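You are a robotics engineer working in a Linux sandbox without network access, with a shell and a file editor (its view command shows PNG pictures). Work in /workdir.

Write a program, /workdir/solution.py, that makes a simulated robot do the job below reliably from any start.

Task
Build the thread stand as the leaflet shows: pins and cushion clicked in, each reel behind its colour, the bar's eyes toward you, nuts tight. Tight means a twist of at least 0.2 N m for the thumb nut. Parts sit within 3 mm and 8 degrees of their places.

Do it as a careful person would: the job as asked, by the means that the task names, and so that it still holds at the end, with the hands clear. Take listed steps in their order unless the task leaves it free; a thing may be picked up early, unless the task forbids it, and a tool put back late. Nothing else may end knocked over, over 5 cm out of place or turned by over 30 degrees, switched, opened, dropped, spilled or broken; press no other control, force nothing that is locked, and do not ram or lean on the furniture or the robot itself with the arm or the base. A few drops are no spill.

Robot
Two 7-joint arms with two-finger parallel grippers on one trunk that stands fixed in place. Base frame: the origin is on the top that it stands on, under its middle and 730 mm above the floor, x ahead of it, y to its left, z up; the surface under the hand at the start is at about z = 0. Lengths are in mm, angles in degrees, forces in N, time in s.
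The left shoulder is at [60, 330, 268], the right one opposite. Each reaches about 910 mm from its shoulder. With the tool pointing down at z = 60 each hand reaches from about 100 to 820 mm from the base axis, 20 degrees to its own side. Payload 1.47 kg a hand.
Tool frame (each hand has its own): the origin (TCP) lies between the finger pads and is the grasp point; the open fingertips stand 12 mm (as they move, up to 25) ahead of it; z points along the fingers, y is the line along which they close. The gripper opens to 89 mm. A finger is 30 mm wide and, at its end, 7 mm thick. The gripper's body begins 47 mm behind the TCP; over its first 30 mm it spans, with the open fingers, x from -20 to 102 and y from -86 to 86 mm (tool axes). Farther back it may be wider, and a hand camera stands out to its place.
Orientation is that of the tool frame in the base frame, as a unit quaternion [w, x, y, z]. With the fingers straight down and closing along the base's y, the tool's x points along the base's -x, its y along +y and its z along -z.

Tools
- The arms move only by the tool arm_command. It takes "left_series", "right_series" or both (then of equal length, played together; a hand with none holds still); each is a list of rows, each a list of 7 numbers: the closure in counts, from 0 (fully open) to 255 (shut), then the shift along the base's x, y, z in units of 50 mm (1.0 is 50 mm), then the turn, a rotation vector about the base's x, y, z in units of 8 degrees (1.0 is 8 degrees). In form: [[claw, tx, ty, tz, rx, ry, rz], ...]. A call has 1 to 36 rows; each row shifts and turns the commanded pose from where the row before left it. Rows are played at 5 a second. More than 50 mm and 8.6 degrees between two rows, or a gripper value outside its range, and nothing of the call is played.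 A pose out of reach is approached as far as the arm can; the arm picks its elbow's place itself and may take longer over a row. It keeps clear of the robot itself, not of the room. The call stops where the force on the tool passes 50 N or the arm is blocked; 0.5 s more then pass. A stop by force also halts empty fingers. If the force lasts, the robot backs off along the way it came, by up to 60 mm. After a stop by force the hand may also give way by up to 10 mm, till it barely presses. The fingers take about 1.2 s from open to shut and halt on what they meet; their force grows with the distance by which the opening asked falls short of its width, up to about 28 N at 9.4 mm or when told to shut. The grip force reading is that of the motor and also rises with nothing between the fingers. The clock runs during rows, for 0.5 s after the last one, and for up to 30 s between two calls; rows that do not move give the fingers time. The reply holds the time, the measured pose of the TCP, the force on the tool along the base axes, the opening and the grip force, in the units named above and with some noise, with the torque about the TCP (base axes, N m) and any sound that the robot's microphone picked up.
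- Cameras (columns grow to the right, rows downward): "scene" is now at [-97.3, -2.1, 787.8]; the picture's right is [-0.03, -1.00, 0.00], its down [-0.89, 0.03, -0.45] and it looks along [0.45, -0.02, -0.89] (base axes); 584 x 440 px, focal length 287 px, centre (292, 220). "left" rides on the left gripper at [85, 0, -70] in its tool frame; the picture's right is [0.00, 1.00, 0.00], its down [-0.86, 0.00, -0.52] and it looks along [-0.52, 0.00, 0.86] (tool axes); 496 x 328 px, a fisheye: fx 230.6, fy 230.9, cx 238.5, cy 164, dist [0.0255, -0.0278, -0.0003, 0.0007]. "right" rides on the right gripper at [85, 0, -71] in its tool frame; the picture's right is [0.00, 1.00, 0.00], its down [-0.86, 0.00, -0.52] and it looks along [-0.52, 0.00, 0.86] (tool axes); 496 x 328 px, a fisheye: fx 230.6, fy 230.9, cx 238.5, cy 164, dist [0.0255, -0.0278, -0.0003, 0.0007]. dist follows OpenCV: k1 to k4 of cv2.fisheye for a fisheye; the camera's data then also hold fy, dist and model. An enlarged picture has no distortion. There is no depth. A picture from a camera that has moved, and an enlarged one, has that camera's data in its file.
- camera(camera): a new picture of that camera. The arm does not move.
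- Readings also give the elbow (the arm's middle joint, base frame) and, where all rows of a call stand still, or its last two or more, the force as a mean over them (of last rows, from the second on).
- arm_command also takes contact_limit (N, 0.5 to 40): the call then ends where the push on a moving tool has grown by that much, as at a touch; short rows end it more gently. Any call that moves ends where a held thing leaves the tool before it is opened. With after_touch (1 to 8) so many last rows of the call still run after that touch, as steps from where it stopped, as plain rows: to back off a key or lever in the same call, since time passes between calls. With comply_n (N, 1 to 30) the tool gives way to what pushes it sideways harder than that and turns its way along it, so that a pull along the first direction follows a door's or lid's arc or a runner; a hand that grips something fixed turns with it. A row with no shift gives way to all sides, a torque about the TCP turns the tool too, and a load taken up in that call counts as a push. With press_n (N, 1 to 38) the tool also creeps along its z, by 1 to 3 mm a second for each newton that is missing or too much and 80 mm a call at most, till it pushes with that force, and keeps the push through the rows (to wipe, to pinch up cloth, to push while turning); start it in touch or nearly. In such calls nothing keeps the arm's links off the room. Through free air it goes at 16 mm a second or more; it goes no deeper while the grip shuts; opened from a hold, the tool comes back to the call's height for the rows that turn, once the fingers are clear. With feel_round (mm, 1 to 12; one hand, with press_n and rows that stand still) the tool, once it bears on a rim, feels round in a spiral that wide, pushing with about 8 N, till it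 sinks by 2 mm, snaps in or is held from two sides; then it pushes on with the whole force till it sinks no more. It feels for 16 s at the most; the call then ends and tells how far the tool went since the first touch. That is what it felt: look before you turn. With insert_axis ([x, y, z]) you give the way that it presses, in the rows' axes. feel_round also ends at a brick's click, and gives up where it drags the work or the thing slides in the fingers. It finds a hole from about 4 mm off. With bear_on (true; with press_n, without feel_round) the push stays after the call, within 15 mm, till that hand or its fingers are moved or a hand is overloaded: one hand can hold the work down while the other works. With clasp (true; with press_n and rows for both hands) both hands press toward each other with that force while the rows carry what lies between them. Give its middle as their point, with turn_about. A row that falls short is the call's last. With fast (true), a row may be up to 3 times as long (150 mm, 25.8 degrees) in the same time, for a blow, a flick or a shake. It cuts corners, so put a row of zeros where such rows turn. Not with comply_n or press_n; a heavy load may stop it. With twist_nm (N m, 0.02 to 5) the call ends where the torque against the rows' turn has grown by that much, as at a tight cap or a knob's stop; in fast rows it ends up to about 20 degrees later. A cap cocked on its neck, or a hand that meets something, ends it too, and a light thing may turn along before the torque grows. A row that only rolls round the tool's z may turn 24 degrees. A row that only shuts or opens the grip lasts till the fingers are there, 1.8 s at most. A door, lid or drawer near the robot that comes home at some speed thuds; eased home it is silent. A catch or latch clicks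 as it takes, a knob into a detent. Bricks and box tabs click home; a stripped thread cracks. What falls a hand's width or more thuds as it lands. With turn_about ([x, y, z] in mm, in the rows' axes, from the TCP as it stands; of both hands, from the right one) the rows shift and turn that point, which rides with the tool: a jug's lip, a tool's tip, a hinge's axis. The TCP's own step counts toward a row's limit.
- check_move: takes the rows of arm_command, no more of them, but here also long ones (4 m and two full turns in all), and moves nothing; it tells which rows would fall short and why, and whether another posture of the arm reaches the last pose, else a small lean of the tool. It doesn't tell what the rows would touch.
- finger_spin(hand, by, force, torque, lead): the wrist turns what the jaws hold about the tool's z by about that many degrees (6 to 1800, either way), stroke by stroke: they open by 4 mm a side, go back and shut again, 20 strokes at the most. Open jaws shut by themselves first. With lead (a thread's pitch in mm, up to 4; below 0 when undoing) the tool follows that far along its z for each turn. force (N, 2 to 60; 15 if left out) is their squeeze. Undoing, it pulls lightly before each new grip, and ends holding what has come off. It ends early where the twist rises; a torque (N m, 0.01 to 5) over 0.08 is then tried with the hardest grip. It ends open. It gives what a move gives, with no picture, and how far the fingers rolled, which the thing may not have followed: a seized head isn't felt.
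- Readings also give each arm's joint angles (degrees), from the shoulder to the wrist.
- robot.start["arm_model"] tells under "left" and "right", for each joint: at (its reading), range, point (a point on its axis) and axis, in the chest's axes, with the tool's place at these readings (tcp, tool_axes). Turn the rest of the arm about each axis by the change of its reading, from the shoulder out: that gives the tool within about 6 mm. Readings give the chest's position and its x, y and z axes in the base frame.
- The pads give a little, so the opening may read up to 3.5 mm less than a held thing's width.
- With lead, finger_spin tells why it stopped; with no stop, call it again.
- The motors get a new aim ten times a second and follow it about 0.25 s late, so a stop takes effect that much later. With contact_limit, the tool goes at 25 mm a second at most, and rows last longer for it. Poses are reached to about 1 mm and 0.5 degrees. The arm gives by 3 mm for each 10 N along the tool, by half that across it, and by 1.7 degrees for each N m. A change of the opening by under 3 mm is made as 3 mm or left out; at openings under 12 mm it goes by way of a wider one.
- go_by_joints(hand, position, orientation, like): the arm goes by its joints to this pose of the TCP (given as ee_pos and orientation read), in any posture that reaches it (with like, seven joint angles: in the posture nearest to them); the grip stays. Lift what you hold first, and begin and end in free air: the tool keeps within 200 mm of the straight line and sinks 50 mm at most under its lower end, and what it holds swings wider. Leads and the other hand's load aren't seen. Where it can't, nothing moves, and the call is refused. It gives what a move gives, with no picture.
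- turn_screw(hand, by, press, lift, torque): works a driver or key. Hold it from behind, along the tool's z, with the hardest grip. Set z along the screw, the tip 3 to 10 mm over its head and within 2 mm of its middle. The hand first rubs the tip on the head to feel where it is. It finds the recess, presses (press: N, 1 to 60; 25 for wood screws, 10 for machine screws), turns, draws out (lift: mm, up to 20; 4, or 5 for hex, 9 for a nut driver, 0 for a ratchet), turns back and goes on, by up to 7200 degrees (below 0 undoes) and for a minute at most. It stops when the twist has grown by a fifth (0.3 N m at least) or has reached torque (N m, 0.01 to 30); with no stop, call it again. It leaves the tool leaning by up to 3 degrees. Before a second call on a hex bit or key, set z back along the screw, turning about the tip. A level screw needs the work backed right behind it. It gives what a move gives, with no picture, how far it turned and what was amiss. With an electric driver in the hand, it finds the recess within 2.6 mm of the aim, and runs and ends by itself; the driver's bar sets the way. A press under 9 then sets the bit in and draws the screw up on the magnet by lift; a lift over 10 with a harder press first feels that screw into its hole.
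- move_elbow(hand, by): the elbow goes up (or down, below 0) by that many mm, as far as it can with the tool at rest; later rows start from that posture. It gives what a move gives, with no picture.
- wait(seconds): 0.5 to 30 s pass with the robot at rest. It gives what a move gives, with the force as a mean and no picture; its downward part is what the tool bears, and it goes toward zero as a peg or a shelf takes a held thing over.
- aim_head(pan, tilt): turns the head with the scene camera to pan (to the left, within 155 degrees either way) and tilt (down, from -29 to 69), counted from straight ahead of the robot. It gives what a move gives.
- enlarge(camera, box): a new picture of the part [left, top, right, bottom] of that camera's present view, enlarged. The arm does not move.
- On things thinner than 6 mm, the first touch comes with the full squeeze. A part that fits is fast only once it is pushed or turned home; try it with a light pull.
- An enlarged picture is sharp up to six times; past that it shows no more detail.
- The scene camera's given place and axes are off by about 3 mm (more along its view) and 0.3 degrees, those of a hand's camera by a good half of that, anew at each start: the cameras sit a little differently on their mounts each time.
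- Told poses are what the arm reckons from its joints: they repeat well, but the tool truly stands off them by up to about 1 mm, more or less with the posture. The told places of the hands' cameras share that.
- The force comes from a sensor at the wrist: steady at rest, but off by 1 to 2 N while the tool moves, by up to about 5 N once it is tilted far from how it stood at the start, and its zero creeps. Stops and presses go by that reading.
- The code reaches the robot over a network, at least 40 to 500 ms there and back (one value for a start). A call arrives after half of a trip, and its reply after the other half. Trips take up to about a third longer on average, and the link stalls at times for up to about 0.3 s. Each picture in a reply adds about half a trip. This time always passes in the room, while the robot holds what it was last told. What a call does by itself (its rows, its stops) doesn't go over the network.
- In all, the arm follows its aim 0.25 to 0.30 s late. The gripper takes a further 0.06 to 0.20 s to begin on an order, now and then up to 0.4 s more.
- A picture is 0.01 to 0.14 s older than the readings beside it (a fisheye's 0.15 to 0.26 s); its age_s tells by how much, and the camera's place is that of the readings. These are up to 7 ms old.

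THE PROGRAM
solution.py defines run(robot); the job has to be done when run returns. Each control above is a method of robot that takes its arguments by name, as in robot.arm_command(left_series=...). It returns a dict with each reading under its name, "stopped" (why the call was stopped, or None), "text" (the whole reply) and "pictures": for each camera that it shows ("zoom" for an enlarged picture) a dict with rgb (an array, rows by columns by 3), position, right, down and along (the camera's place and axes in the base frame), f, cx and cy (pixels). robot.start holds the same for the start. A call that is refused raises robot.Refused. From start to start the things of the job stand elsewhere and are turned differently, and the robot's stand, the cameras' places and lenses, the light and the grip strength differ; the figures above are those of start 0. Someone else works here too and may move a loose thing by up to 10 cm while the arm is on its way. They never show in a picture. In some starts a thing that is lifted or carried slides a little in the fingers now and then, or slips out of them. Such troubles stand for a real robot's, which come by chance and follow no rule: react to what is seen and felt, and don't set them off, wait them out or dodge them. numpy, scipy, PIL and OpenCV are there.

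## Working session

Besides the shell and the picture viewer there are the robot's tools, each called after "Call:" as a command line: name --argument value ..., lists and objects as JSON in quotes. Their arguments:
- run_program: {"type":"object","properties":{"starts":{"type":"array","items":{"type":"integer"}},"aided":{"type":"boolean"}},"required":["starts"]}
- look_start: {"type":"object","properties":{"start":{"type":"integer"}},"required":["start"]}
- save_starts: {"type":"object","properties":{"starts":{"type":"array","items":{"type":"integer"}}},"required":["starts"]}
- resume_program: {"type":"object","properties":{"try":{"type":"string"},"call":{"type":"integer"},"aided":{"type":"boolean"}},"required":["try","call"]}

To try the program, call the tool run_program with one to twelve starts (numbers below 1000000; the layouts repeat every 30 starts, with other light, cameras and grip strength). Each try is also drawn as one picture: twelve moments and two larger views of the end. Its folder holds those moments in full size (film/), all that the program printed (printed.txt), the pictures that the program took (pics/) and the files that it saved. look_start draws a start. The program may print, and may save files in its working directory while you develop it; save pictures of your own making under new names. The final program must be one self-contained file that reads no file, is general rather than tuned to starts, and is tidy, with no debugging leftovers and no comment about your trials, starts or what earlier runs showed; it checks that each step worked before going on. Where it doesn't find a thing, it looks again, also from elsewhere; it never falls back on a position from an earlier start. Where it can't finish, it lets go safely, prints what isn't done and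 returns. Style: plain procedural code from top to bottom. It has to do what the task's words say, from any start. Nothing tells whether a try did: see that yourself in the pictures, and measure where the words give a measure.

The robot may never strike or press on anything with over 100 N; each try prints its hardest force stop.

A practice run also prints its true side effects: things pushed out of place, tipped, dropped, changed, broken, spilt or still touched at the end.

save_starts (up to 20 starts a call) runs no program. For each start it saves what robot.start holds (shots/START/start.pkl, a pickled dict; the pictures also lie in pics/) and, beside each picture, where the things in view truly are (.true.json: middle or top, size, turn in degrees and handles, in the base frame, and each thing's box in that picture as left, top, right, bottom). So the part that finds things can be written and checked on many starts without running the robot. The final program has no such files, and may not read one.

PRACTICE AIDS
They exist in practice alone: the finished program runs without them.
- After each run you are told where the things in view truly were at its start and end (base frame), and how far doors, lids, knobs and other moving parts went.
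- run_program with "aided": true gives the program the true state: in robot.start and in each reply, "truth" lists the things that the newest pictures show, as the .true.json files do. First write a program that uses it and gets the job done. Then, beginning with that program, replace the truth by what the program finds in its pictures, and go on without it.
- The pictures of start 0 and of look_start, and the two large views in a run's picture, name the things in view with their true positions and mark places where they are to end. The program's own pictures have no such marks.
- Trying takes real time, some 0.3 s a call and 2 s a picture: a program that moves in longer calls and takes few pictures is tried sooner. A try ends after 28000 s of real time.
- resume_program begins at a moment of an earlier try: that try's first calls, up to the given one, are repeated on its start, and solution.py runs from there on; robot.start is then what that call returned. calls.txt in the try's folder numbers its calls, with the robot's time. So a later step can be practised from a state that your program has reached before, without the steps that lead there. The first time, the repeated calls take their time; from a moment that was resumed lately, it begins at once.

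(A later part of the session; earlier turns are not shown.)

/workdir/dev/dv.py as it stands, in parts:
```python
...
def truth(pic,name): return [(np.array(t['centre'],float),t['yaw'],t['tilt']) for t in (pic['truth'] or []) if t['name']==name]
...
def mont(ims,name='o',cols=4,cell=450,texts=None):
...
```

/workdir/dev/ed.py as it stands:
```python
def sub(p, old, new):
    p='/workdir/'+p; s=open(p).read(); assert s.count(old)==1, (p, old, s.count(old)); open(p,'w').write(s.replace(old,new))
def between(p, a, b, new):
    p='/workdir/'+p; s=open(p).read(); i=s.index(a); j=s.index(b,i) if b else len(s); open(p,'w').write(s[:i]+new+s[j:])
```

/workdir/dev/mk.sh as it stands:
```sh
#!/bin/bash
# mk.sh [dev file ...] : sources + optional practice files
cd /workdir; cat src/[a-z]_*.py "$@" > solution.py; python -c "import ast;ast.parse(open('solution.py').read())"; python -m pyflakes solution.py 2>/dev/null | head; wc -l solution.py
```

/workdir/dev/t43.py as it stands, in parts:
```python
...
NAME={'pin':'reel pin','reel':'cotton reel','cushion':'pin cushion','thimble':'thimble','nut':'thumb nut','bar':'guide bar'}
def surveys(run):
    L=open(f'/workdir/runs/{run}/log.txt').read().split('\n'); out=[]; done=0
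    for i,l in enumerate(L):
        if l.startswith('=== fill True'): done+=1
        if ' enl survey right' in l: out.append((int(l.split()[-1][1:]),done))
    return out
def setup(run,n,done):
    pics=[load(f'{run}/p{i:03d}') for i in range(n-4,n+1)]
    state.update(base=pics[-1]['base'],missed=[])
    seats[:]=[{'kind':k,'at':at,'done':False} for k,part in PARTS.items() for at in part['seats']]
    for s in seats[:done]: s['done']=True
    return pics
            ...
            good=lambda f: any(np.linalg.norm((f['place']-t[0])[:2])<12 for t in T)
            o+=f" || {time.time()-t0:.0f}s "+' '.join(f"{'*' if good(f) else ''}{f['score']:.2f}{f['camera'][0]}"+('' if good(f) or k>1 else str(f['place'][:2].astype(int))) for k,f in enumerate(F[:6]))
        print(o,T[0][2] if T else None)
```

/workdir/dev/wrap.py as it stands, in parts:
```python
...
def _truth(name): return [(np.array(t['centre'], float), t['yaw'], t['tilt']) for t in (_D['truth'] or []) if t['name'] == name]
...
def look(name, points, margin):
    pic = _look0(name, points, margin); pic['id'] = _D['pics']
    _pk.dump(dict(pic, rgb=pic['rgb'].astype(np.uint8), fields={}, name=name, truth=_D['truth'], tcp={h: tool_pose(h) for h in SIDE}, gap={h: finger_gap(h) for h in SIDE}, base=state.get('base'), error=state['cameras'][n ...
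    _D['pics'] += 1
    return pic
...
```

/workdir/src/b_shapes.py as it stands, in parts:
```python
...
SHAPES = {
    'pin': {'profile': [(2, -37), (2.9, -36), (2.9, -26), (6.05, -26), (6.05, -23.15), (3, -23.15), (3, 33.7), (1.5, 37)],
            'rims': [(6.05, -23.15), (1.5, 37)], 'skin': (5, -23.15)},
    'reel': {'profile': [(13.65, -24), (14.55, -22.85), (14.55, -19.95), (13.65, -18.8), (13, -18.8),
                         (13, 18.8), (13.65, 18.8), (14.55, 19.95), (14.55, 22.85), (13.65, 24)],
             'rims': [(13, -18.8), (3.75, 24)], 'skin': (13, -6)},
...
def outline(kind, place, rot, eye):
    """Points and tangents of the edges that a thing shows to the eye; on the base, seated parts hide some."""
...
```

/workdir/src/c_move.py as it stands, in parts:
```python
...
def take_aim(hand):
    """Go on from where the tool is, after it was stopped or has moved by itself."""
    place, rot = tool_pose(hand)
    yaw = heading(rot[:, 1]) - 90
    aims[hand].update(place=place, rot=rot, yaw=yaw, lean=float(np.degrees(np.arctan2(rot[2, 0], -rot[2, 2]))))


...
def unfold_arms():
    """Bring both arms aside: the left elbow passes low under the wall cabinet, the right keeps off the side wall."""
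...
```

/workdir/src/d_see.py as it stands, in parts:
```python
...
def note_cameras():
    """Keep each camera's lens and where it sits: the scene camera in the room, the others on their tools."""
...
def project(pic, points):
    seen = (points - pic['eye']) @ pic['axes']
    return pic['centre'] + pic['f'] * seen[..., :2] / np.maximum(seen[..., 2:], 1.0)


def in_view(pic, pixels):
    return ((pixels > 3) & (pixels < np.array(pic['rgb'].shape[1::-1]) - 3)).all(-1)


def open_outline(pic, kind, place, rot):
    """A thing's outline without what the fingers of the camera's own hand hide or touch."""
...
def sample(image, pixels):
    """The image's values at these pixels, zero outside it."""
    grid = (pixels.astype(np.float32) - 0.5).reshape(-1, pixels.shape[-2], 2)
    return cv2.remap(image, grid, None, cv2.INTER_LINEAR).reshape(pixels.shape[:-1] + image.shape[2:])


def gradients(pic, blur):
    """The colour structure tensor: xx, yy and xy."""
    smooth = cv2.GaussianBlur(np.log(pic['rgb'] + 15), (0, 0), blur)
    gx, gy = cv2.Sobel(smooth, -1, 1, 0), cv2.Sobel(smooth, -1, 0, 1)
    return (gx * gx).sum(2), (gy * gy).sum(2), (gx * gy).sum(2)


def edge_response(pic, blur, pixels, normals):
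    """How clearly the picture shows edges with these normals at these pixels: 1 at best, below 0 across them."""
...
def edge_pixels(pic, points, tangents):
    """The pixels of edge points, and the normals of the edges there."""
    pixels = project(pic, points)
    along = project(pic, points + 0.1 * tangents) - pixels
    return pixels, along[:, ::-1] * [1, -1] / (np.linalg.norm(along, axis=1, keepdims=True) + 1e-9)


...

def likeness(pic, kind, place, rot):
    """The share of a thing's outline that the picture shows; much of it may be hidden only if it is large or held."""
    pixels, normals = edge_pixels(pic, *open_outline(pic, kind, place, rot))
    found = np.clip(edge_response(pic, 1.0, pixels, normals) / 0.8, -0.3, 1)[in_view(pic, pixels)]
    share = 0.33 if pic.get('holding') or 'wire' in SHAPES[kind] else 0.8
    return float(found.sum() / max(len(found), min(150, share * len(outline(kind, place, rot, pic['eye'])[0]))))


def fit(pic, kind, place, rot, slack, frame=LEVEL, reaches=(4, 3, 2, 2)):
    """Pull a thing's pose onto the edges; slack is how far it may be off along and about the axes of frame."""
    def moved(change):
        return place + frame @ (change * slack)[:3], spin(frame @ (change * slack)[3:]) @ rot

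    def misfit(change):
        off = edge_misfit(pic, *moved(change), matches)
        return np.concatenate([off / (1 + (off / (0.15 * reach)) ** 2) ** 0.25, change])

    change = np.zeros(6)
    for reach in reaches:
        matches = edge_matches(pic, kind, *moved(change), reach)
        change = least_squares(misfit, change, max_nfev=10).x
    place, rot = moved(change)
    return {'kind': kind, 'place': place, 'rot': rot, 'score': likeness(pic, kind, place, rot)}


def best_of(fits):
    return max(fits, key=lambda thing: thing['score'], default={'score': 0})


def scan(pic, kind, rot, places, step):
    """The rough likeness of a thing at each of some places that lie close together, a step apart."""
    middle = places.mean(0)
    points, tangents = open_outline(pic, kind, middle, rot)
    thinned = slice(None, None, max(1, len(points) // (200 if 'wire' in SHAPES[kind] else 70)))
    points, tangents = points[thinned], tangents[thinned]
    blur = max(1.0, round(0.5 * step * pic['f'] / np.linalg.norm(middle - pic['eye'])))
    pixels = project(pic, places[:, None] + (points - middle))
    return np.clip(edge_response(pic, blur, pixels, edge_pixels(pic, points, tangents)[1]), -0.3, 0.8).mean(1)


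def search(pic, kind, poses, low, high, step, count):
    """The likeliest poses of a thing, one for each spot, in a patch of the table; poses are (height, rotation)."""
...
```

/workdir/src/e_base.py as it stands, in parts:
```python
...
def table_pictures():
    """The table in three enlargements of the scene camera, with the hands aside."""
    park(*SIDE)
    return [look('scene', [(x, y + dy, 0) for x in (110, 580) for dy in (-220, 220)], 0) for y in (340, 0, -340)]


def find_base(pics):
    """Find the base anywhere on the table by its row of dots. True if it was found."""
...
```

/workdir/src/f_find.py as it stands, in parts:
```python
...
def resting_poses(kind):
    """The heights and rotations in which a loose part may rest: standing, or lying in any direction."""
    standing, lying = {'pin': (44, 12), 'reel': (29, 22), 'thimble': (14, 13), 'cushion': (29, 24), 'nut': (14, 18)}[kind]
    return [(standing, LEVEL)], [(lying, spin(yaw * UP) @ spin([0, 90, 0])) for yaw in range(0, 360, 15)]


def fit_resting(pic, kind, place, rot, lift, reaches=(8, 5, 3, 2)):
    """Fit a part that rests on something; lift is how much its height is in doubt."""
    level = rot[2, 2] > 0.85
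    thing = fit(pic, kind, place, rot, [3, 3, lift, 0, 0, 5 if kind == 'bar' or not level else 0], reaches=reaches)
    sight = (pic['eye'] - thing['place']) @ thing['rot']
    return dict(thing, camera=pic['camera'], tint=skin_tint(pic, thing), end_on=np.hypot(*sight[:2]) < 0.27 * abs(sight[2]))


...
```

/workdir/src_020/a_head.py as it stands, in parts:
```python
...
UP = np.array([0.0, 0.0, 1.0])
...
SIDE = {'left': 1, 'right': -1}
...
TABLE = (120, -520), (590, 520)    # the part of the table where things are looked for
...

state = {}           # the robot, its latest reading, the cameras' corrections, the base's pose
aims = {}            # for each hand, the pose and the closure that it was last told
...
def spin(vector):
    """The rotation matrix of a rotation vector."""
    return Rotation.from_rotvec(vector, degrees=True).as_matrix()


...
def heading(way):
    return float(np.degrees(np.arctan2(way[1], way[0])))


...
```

View /workdir/pics/o.png

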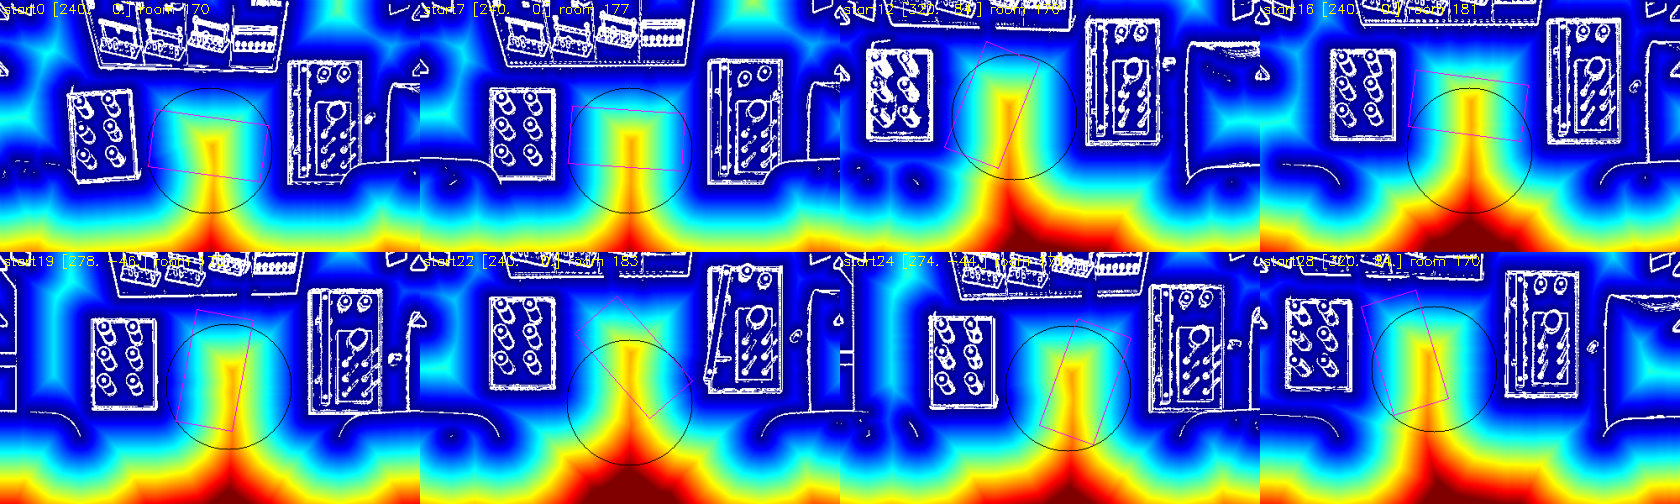

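```bash
cd /workdir; cat > dev/t47.py <<'P'
__name__='x'; exec(open('/workdir/dev/t43.py').read())
ims=[];tx=[]
for run in sys.argv[1:]:
    n,done=surveys(run)[0]; pics=setup(run,n,done); T=sum([truth(p,'thimble') for p in pics[2:]],[])[0]
    for p in (pics[2],pics[4]):
        u=project(p,T[0]); w=int(55*p['f']/np.linalg.norm(T[0]-p['eye']))
        ims.append(cv2.getRectSubPix(p['rgb'][:,:,::-1].astype(np.uint8),(2*w,2*w),(float(u[0]),float(u[1])))); tx.append(f'{run[9:]} {T[0]} y{T[1]} t{T[2]} w{w}')
mont(ims,cols=6,cell=270,texts=tx)
P
python dev/t47.py 020_start{12,19,24,7,0,28}
```

```text
Traceback (most recent call last):
  File "/workdir/dev/t47.py", line 4, in <module>
    n,done=surveys(run)[0]; pics=setup(run,n,done); T=sum([truth(p,'thimble') for p in pics[2:]],[])[0]
           ~~~~~~~~~~~~^^^
IndexError: list index out of range
```

View /workdir/pics/o.png

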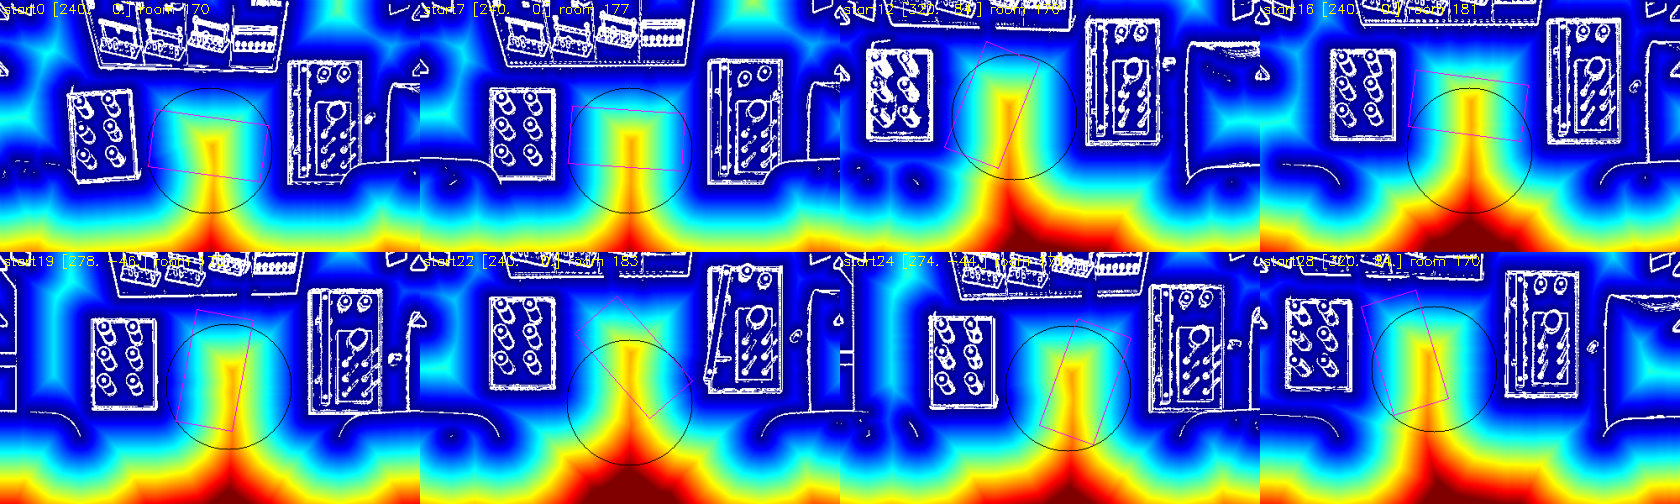

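```bash
cd /workdir; python dev/t47.py 020_start{12,19,24,0,28,22}
```

```text
(no output)
```

View /workdir/pics/o.png

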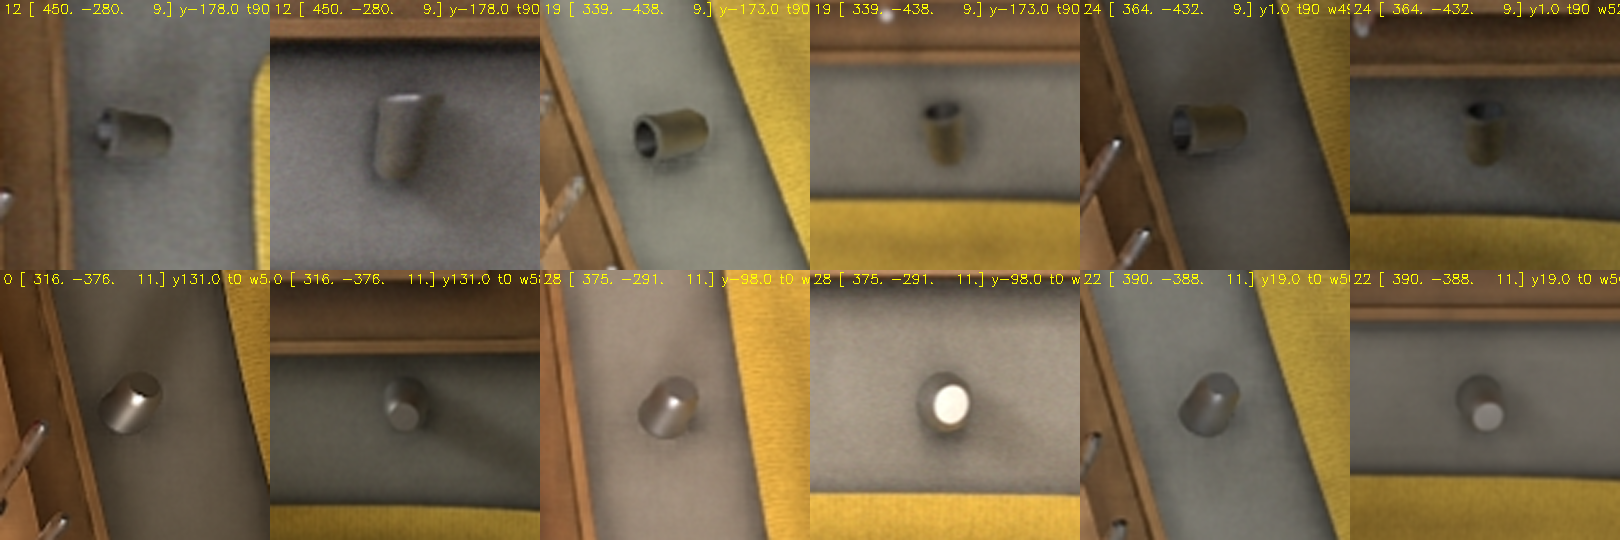

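```bash
cd /workdir; cat > /tmp/e.py <<'P'
exec(open('/workdir/dev/ed.py').read())
D='src/d_see.py'
between(D,'def likeness','def fit(','''def all_round(found, normals):
    """The mean of the responses along an outline, lowered where its edges of one direction show less than the rest."""
    weights = (normals @ np.array([[1, 0.707, 0, -0.707], [0, 0.707, 1, 0.707]])) ** 6 + EVEN
    return (1 - MIX) * found.mean(-1) + MIX * (found @ weights / weights.sum(0)).min(-1)


def likeness(pic, kind, place, rot):
    """The share of a thing's outline that the picture shows; much of it may be hidden only if it is large or held."""
    pixels, normals = edge_pixels(pic, *open_outline(pic, kind, place, rot))
    shown = in_view(pic, pixels)
    if not shown.any():
        return 0.0
    found = np.clip(edge_response(pic, 1.0, pixels, normals) / 0.8, -0.3, 1)[shown]
    partly = pic.get('holding') or 'wire' in SHAPES[kind]
    needed = min(150, (0.33 if partly else 0.8) * len(outline(kind, place, rot, pic['eye'])[0]))
    return float((found.mean() if partly else all_round(found, normals[shown])) * min(1, len(found) / needed))


''')
sub(D,'''    pixels = project(pic, places[:, None] + (points - middle))
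    return np.clip(edge_response(pic, blur, pixels, edge_pixels(pic, points, tangents)[1]), -0.3, 0.8).mean(1)
''','''    normals = edge_pixels(pic, points, tangents)[1]
    found = np.clip(edge_response(pic, blur, project(pic, places[:, None] + (points - middle)), normals), -0.3, 0.8)
    return found.mean(1) if pic.get('holding') or 'wire' in SHAPES[kind] else all_round(found, normals)
''')
sub('src/a_head.py','state = {} ','MIX, EVEN = 0.6, 0.02\nstate = {} ')
P
python /tmp/e.py; cat > dev/t48.py <<'P'
__name__='x'; exec(open('/workdir/dev/t43.py').read())
kind=sys.argv[1]; which=int(sys.argv[2]); mixes=eval(sys.argv[3])
for run in sys.argv[4:]:
    S=surveys(run)
    n,done=S[0]
    pics=setup(run,n,done); T=sum([truth(p,NAME[kind]) for p in pics],[]); o=f'{run[9:]:>2}'
    for MIX in mixes:
        t0=time.time(); poses=resting_poses(kind)[which]; W=6 if kind in('pin','reel') else 2 if kind=='nut' else 1
        F=[fit_resting(p,kind,pl,rot,0,(3,2)) for p in pics for pl,rot in search(p,kind,poses,*TABLE,2,W+8)]
        F=sorted(filter(plausible,F),key=lambda f:-f['score'])
        good=lambda f: next((tuple(t[0]) for t in T if np.linalg.norm((f['place']-t[0])[:2])<12),None)
        best={}
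        for f in F:
            if good(f): best.setdefault(good(f),f)
        bad=[f for f in F if not good(f)][:2]
        o+=f" || {time.time()-t0:.0f}s T "+' '.join(f"{f['score']:.2f}{f['camera'][0]}" for f in best.values())+' F '+' '.join(f"{f['score']:.2f}{f['camera'][0]}{f['place'][:2].astype(int)}" for f in bad)
    print(o.replace('[ ','['),flush=True)
P
(python dev/t48.py thimble 1 '(0.6,1.0)' 020_start{12,19,24} > /tmp/a.txt; python dev/t48.py pin 0 '(0,0.6)' 020_start{0,12,16,19,22,24,28} >> /tmp/a.txt) & python dev/t48.py thimble 0 '(0,0.6,1.0)' 020_start{0,12,16,19,22,24,28}; for k in nut cushion reel; do echo $k; python dev/t48.py $k 0 '(0,0.6)' 020_start{0,12,16,19,22,24,28}; done; wait; cat /tmp/a.txt
```

```text
 0 || 3s T 0.66s F 0.57s[518 482] 0.52s[185 -77] || 2s T 0.61s F 0.44s[518 482] 0.43s[324 293] || 2s T 0.57s F 0.40s[324 293] 0.37r[191 -321]
12 || 2s T 0.46s F 0.54s[288 -119] 0.53s[517 477] || 2s T 0.36s F 0.45l[441 254] 0.45s[404 362] || 2s T  F 0.40l[441 254] 0.40s[404 362]
16 || 2s T 0.77s F 0.60s[392 -127] 0.53s[392 -127] || 2s T 0.73s F 0.54s[392 -127] 0.44s[392 -127] || 2s T 0.70s F 0.50s[392 -127] 0.38s[392 -127]
19 || 2s T 0.58s F 0.54s[261  65] 0.52s[346 187] || 4s T 0.51s F 0.47s[282 254] 0.47s[346 187] || 2s T 0.46s F 0.44s[282 254] 0.44s[407 214]
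22 || 2s T 0.80s F 0.52s[297 -183] 0.50s[526 -221] || 1s T 0.79s F 0.42s[392 -136] 0.42s[297 -183] || 2s T 0.78s F 0.38s[392 -136] 0.36s[454 264]
24 || 2s T 0.42r F 0.59s[515 485] 0.50s[344 187] || 2s T 0.38r F 0.48s[515 484] 0.45s[280 254] || 2s T 0.35r F 0.42s[280 254] 0.41s[515 484]
28 || 2s T 0.71r F 0.57s[438 -15] 0.53s[518 480] || 2s T 0.68r F 0.52s[438 -15] 0.41s[518 480] || 2s T 0.66r F 0.48s[438 -15] 0.37s[433  63]
nut
 0 || 2s T  F 0.88r[414 -266] 0.88s[416 -311] || 2s T  F 0.85r[414 -266] 0.84s[416 -264]
12 || 2s T  F 0.81s[514 -166] 0.80s[513 -213] || 2s T  F 0.76s[514 -165] 0.75s[514 -166]
16 || 2s T  F 0.86s[518 -310] 0.84r[514 -311] || 2s T  F 0.85s[518 -310] 0.83r[514 -311]
19 || 2s T  F 0.91r[465 -363] 0.91r[465 -316] || 2s T  F 0.88r[465 -363] 0.88r[465 -316]
22 || 2s T  F 0.91r[515 -312] 0.88s[516 -311] || 2s T  F 0.90r[515 -312] 0.87s[516 -311]
24 || 2s T  F 0.87s[466 -314] 0.85r[464 -362] || 2s T  F 0.82s[466 -314] 0.79s[467 -361]
28 || 2s T  F 0.86s[515 -212] 0.83s[515 -211] || 2s T  F 0.85s[515 -212] 0.80s[515 -211]
cushion
 0 || 2s T 0.97r F 0.43s[265 225] || 2s T 0.96r F 0.33s[265 225]
12 || 3s T 0.76s F  || 2s T 0.71s F 
16 || 2s T 0.87s F  || 2s T 0.78s F 0.35s[433 -293]
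19 || 2s T 0.89r F  || 2s T 0.83r F 
22 || 2s T 0.91r F 0.40s[360 224] 0.39s[367 227] || 2s T 0.87r F 0.40s[431 -293] 0.38s[431 -293]
24 || 2s T 0.82r F  || 2s T 0.78r F 
28 || 2s T 0.85s F 0.39s[365 323] || 2s T 0.78s F 0.40s[430 -192] 0.30s[365 323]
reel
 0 || 3s T 0.88s 0.82s 0.80s 0.80l 0.76s 0.74s F 0.46r[414 -265] 0.44r[417 -313] || 2s T 0.84s 0.77s 0.77s 0.74l 0.73s 0.72s F 0.41r[417 -313] 0.40r[414 -265]
12 || 3s T 0.77s 0.74l 0.72s 0.71l 0.67l 0.64l F 0.38s[514 -166] 0.38l[403 269] || 3s T 0.73s 0.70s 0.68l 0.66l 0.63l 0.60l F 0.36s[487 -158] 0.35s[514 -166]
16 || 3s T 0.81l 0.80s 0.78l 0.77s 0.77s 0.70s F 0.46r[515 -311] 0.40s[519 -311] || 3s T 0.78l 0.76s 0.74s 0.74s 0.73s 0.69s F 0.41r[520 -312] 0.38r[415 -283]
19 || 3s T 0.81s 0.79s 0.79s 0.78s 0.74s 0.74s F 0.44r[464 -316] 0.43s[561  -5] || 3s T 0.77s 0.77s 0.77s 0.75s 0.72s 0.70s F 0.41r[465 -316] 0.38s[466 -316]
22 || 3s T 0.82s 0.77s 0.77s 0.76l 0.76s 0.74l F 0.47r[516 -312] 0.45s[535 -268] || 2s T 0.79s 0.74s 0.74s 0.74s 0.73s 0.72l F 0.43r[521 -313] 0.41s[517 -311]
24 || 3s T 0.87s 0.86s 0.84s 0.77s 0.76s 0.75s F 0.44r[464 -316] 0.42s[442 -346] || 3s T 0.86s 0.83s 0.82s 0.74s 0.74s 0.69s F 0.41r[464 -316] 0.36s[468 -362]
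28 || 2s T 0.81s 0.80l 0.79l 0.79s 0.76s 0.74s F 0.44s[515 -164] 0.41s[514 -212] || 2s T 0.78s 0.77l 0.75l 0.74s 0.72s 0.68s F 0.42s[515 -165] 0.39s[514 -212]
12 || 38s T 0.38r F 0.54s[451  51] 0.49s[467 419] || 28s T 0.35r F 0.45s[451  51] 0.45l[443 397]
19 || 29s T 0.62s F 0.61s[546 -115] 0.58s[547 -115] || 28s T 0.57s F 0.54s[546 -115] 0.51s[547 -115]
24 || 23s T 0.55s F 0.60s[535 -122] 0.60s[535 -122] || 21s T 0.51s F 0.53s[258 172] 0.53s[535 -122]
 0 || 2s T 0.90r 0.87r 0.84r 0.81r 0.60s 0.59s F 0.58l[329 290] 0.51s[287 112] || 2s T 0.85r 0.81r 0.77r 0.64r 0.56s 0.54s F 0.51l[329 290] 0.37s[271  99]
12 || 2s T 0.88r 0.88r 0.83r 0.67s 0.60s 0.55s F 0.64l[399 260] 0.55s[397 255] || 2s T 0.76r 0.70r 0.69r 0.66s 0.58s 0.49s F 0.43l[399 260] 0.41s[397 255]
16 || 2s T 0.94r 0.90r 0.79r 0.79r 0.77r 0.58s F 0.54s[389 -112] 0.53s[389 -112] || 2s T 0.92r 0.87r 0.78r 0.77r 0.77r 0.56s F 0.44s[377 -110] 0.44s[377 -111]
19 || 3s T 0.64r 0.63s 0.62s 0.62s 0.58r 0.54r F 0.58l[250 282] 0.57r[433 -279] || 2s T 0.62r 0.60s 0.57s 0.56r 0.55r 0.51r F 0.49r[433 -279] 0.45s[351 -158]
22 || 2s T 0.92r 0.90r 0.77r 0.71r 0.66s 0.60s F 0.65r[333 -232] 0.55s[389 -122] || 2s T 0.91r 0.85r 0.76r 0.69r 0.65s 0.59s F 0.50r[333 -232] 0.46s[376 -120]
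24 || 2s T 0.71r 0.67r 0.67s 0.63r 0.59s 0.48s F 0.53r[275 -279] 0.52s[334  55] || 2s T 0.66s 0.64r 0.63r 0.58s 0.56r 0.47s F 0.37r[336 -196] 0.33r[275 -279]
28 || 2s T 0.86r 0.85r 0.70s 0.70s 0.68s 0.58s F 0.55l[411 220] 0.54s[433  -2] || 2s T 0.71r 0.71r 0.68s 0.64s 0.60s 0.54s F 0.39s[407 223] 0.39l[411 228]
```

```bash
cd /workdir; cat > dev/t49.py <<'P'
__name__='x'; exec(open('/workdir/dev/t43.py').read())
def lone(pic,k):
    grid = np.stack(np.meshgrid(*(np.arange(low, high, 1.5) for low, high in zip(*TABLE)), [9.0]), -1)[:, :, 0]
    xx, yy, _ = gradients(pic, 1.5)
    strength = sample(xx + yy, project(pic, grid))
    edges = (strength > k * np.percentile(xx + yy, 35)).astype(np.uint8)
    n,labels,stats,centres=cv2.connectedComponentsWithStats(cv2.dilate(edges,np.ones((3,3))))
    return grid,edges,[(np.array([*(TABLE[0]+1.5*c),9]),1.5*s[2:4].max()) for s,c in zip(stats[1:],centres[1:]) if 15<1.5*s[2:4].max()<50 and 1.5*s[2:4].min()>13]
ims=[];tx=[]
for run in sys.argv[1:]:
    n,done=surveys(run)[0]; pics=setup(run,n,done); T=sum([truth(p,'thimble') for p in pics[2:]],[])[0]
    o=run[9:]
    for k in (12,25,50):
        o+=f' || k{k}'
        for p in pics:
            g,e,S=lone(p,k); o+=f" {p['camera'][0]}{len(S)}"+''.join(f'*{s[1]:.0f}' for s in S if np.linalg.norm((s[0]-T[0])[:2])<14)
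            if k==25 and p is pics[2] or k==25 and p is pics[4]: ims.append(np.dstack([e[:330].T[::-1,::-1]*255]*3)); tx.append(run[9:])
    print(o)
mont(ims,cols=6,cell=270,texts=tx)
P
python dev/t49.py 020_start{12,19,24,0,28,22}
```

```text
12 || k12 s14 s12 s6 l2 r6 || k25 s7 s11 s2 l3 r5 || k50 s6 s9 s1*38 l2 r4*34
19 || k12 s2 s12 s5 l1 r2 || k25 s1 s7 s3 l3 r2 || k50 s3 s7 s4 l7 r4
24 || k12 s3 s7 s8 l3 r5 || k25 s4 s9 s5 l3 r1 || k50 s1 s6 s6*39 l8 r4*38
0 || k12 s3 s9 s3 l0 r4 || k25 s2 s7 s4 l1 r1 || k50 s2 s6 s4*34 l4 r4*27
28 || k12 s7 s13 s1 l3 r2*48 || k25 s4 s8 s1*45 l3 r1*34 || k50 s4 s9 s1*36 l4 r3*30
22 || k12 s4 s8 s3 l0 r3*45 || k25 s1 s8 s2*39 l1 r3*38 || k50 s1 s8 s3*38 l3 r7*32
```

View /workdir/pics/o.png

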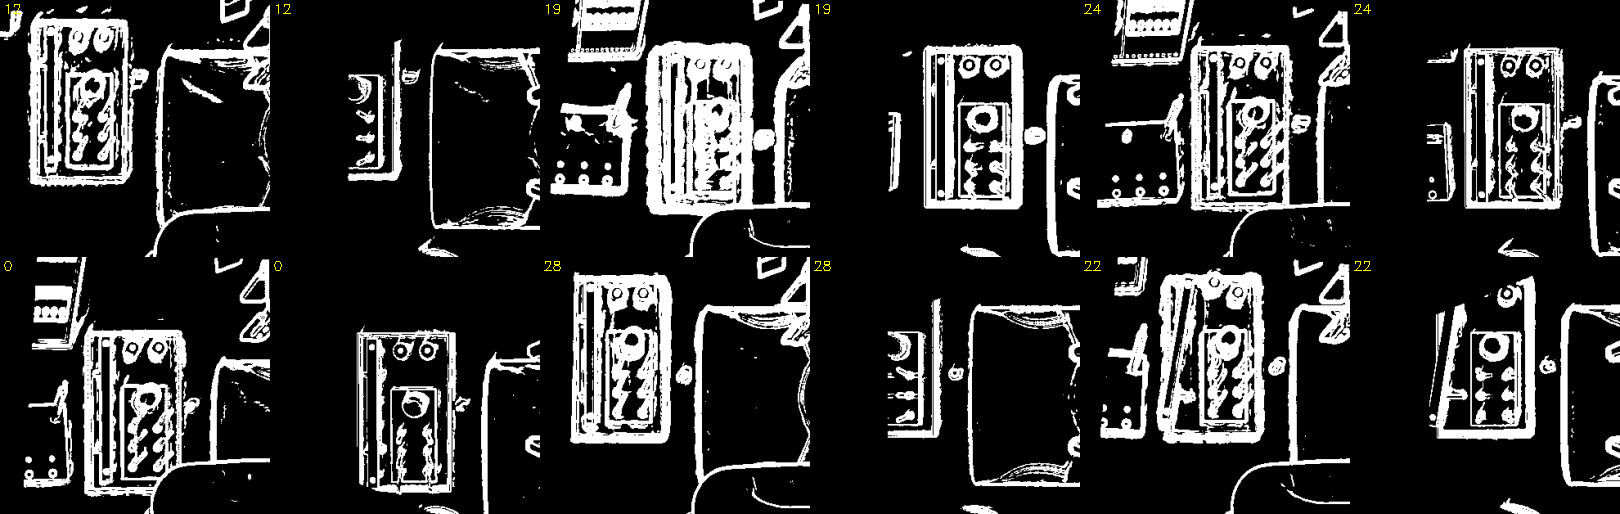

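```bash
cd /workdir; cat > dev/t49.py <<'P'
__name__='x'; exec(open('/workdir/dev/t43.py').read())
def knots(pic,k,c):
    grid = np.stack(np.meshgrid(*(np.arange(low, high, 1.5) for low, high in zip(*TABLE)), [9.0]), -1)[:, :, 0]
    xx, yy, xy = gradients(pic, 1.2)
    tensor = sample(np.dstack([xx, yy, xy]) / (xx + yy + k * np.percentile(xx + yy, 35))[..., None].astype(np.float32), project(pic, grid))
    def least(t): return (t[...,0]+t[...,1])/2-np.hypot((t[...,0]-t[...,1])/2,t[...,2])
    r=np.hypot(*np.mgrid[-25:26,-25:26])*1.5
    inner,outer=(r<13).astype(np.float32),((r>19)&(r<34)).astype(np.float32)
    K=least(cv2.filter2D(tensor,-1,inner/inner.sum()))-c*least(cv2.filter2D(tensor,-1,outer/outer.sum()))
    peaks=np.argwhere((K>=cv2.dilate(K,np.ones((15,15))))&(K>0.02))
    return K,sorted([(K[tuple(p)],grid[tuple(p)]) for p in peaks],key=lambda a:-a[0])
ims=[];tx=[]
for run in sys.argv[1:]:
    n,done=surveys(run)[0]; pics=setup(run,n,done); T=sum([truth(p,'thimble') for p in pics[2:]],[])[0]
    o=run[9:]
    for k,c in ((12,1),(30,1),(30,1.5),(80,1.5)):
        o+=f' ||'
        S=sorted([(v,g,p['camera'][0]) for p in pics for v,g in knots(p,k,c)[1]],key=lambda a:-a[0])
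        o+=''.join(f' #{i}{s[2]} {s[0]:.2f}' for i,s in enumerate(S[:40]) if np.linalg.norm((s[1]-T[0])[:2])<12)
        o+=' F'+''.join([f' {s[0]:.2f}{s[1][:2].astype(int)}' for s in S if np.linalg.norm((s[1]-T[0])[:2])>12][:1])
    print(o)
P
python dev/t49.py 020_start{12,19,24,0,28,22,16}
```

```text
12 || F 0.33[ 553 -520] || F 0.32[ 552 -520] || F 0.30[ 552 -520] || F 0.25[ 552 -520]
19 || #24r 0.25 #37s 0.23 F 0.34[538  57] || #13s 0.27 #17r 0.25 F 0.34[364 -91] || #12r 0.22 #15s 0.22 F 0.32[364 -91] || #2s 0.25 #12r 0.21 F 0.32[364 -91]
24 || F 0.40[553 516] || F 0.38[553 518] || #39r 0.14 F 0.35[553 518] || F 0.32[552 516]
0 || #38r 0.21 F 0.32[478 107] || F 0.29[256 515] || F 0.25[ 487 -103] || F 0.23[586 215]
28 || #2r 0.29 F 0.32[246 506] || #5r 0.26 F 0.30[439 477] || #2r 0.25 #30s 0.16 F 0.27[439 477] || #4r 0.20 #33s 0.14 F 0.27[439 477]
22 || #4r 0.28 F 0.33[ 477 -227] || #10r 0.25 F 0.31[ 477 -227] || #3r 0.24 F 0.30[ 477 -226] || #8r 0.20 F 0.26[390 -53]
16 || #5r 0.25 #27s 0.20 F 0.30[454 516] || #11r 0.21 F 0.27[454 516] || #4r 0.20 #26s 0.16 F 0.25[456 516] || #17r 0.15 F 0.22[ 448 -128]
```

```bash
cd /workdir; cat > dev/t50.py <<'P'
__name__='x'; exec(open('/workdir/dev/t43.py').read())
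ims=[];tx=[]
def show(p,f):
    pts,tg=open_outline(p,f['kind'],f['place'],f['rot']); px,nm=edge_pixels(p,pts,tg); r=edge_response(p,1.0,px,nm)/0.8
    c=px.mean(0); w=int(26*p['f']/np.linalg.norm(f['place']-p['eye'])); s=270/(2*w)
    im=cv2.warpAffine(p['rgb'][:,:,::-1].astype(np.uint8),np.array([[s,0,135-s*(c[0]-.5)],[0,s,135-s*(c[1]-.5)]]),(270,270),flags=cv2.INTER_CUBIC)
    im=cv2.normalize(im,None,0,255,cv2.NORM_MINMAX)
    for a,v in zip(px,r): cv2.circle(im,tuple(((a-c)*s+135).astype(int).tolist()),2,(0,255,0) if v>.6 else (0,255,255) if v>.2 else (0,0,255),-1)
    return im
if __name__=='x':
  for run in sys.argv[1:]:
    n,done=surveys(run)[0]; pics=setup(run,n,done); T=sum([truth(p,'thimble') for p in pics[2:]],[])[0]
    for p in (pics[2],pics[4]):
        poses=[(9,r) for _,r in resting_poses('thimble')[1]]
        G=search(p,'thimble',poses,T[0][:2]-10,T[0][:2]+10,1,3)+[(T[0],spin(-90*UP)@spin([0,90,0]))]
        F=[fit_resting(p,'thimble',*g,0,(3,2)) for g in G]; f=best_of(F)
        ims.append(show(p,f)); tx.append(f"{run[9:]} {f['score']:.2f} ({F[-1]['score']:.2f}) d{(f['place']-T[0])[:2].round()} h{heading(f['rot'][:,2]):.0f}")
  mont(ims,cols=6,cell=270,texts=tx)
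P
python dev/t50.py 020_start{12,19,24}
```

```text
(no output)
```

View /workdir/pics/o.png

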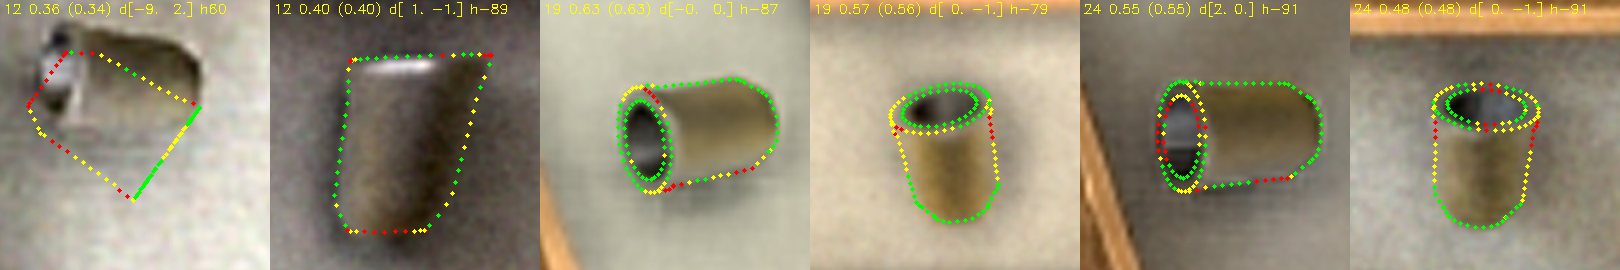

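```bash
cd /workdir; cat > dev/e21.py <<'P'

def _run0(robot):
    state.update(robot=robot, reading=robot.start, clicked=False)
    for hand in SIDE:
        aims[hand] = {'claw': 0.0}
        take_aim(hand)
    note_cameras()
    unfold_arms()
    find_base(table_pictures())
    for x in (270, 460):
        for y in (390, 195, 0, -195, -390):
            look('scene', [(x + dx, y + dy, 20) for dx in (-130, 130) for dy in (-130, 130)], 0)
    for hand in SIDE:
        look(hand, [(x, SIDE[hand] * y, 20) for x in (170, 490) for y in (200, 440)], 0)
        for x in (250, 410):
            look(hand, [(x + dx, SIDE[hand] * y, 20) for dx in (-110, 110) for y in (220, 460)], 0)
    for t in _truth('thimble'): look('scene', t[0], 45)
P
dev/mk.sh dev/wrap.py dev/e21.py
```

```text
1210 solution.py
```

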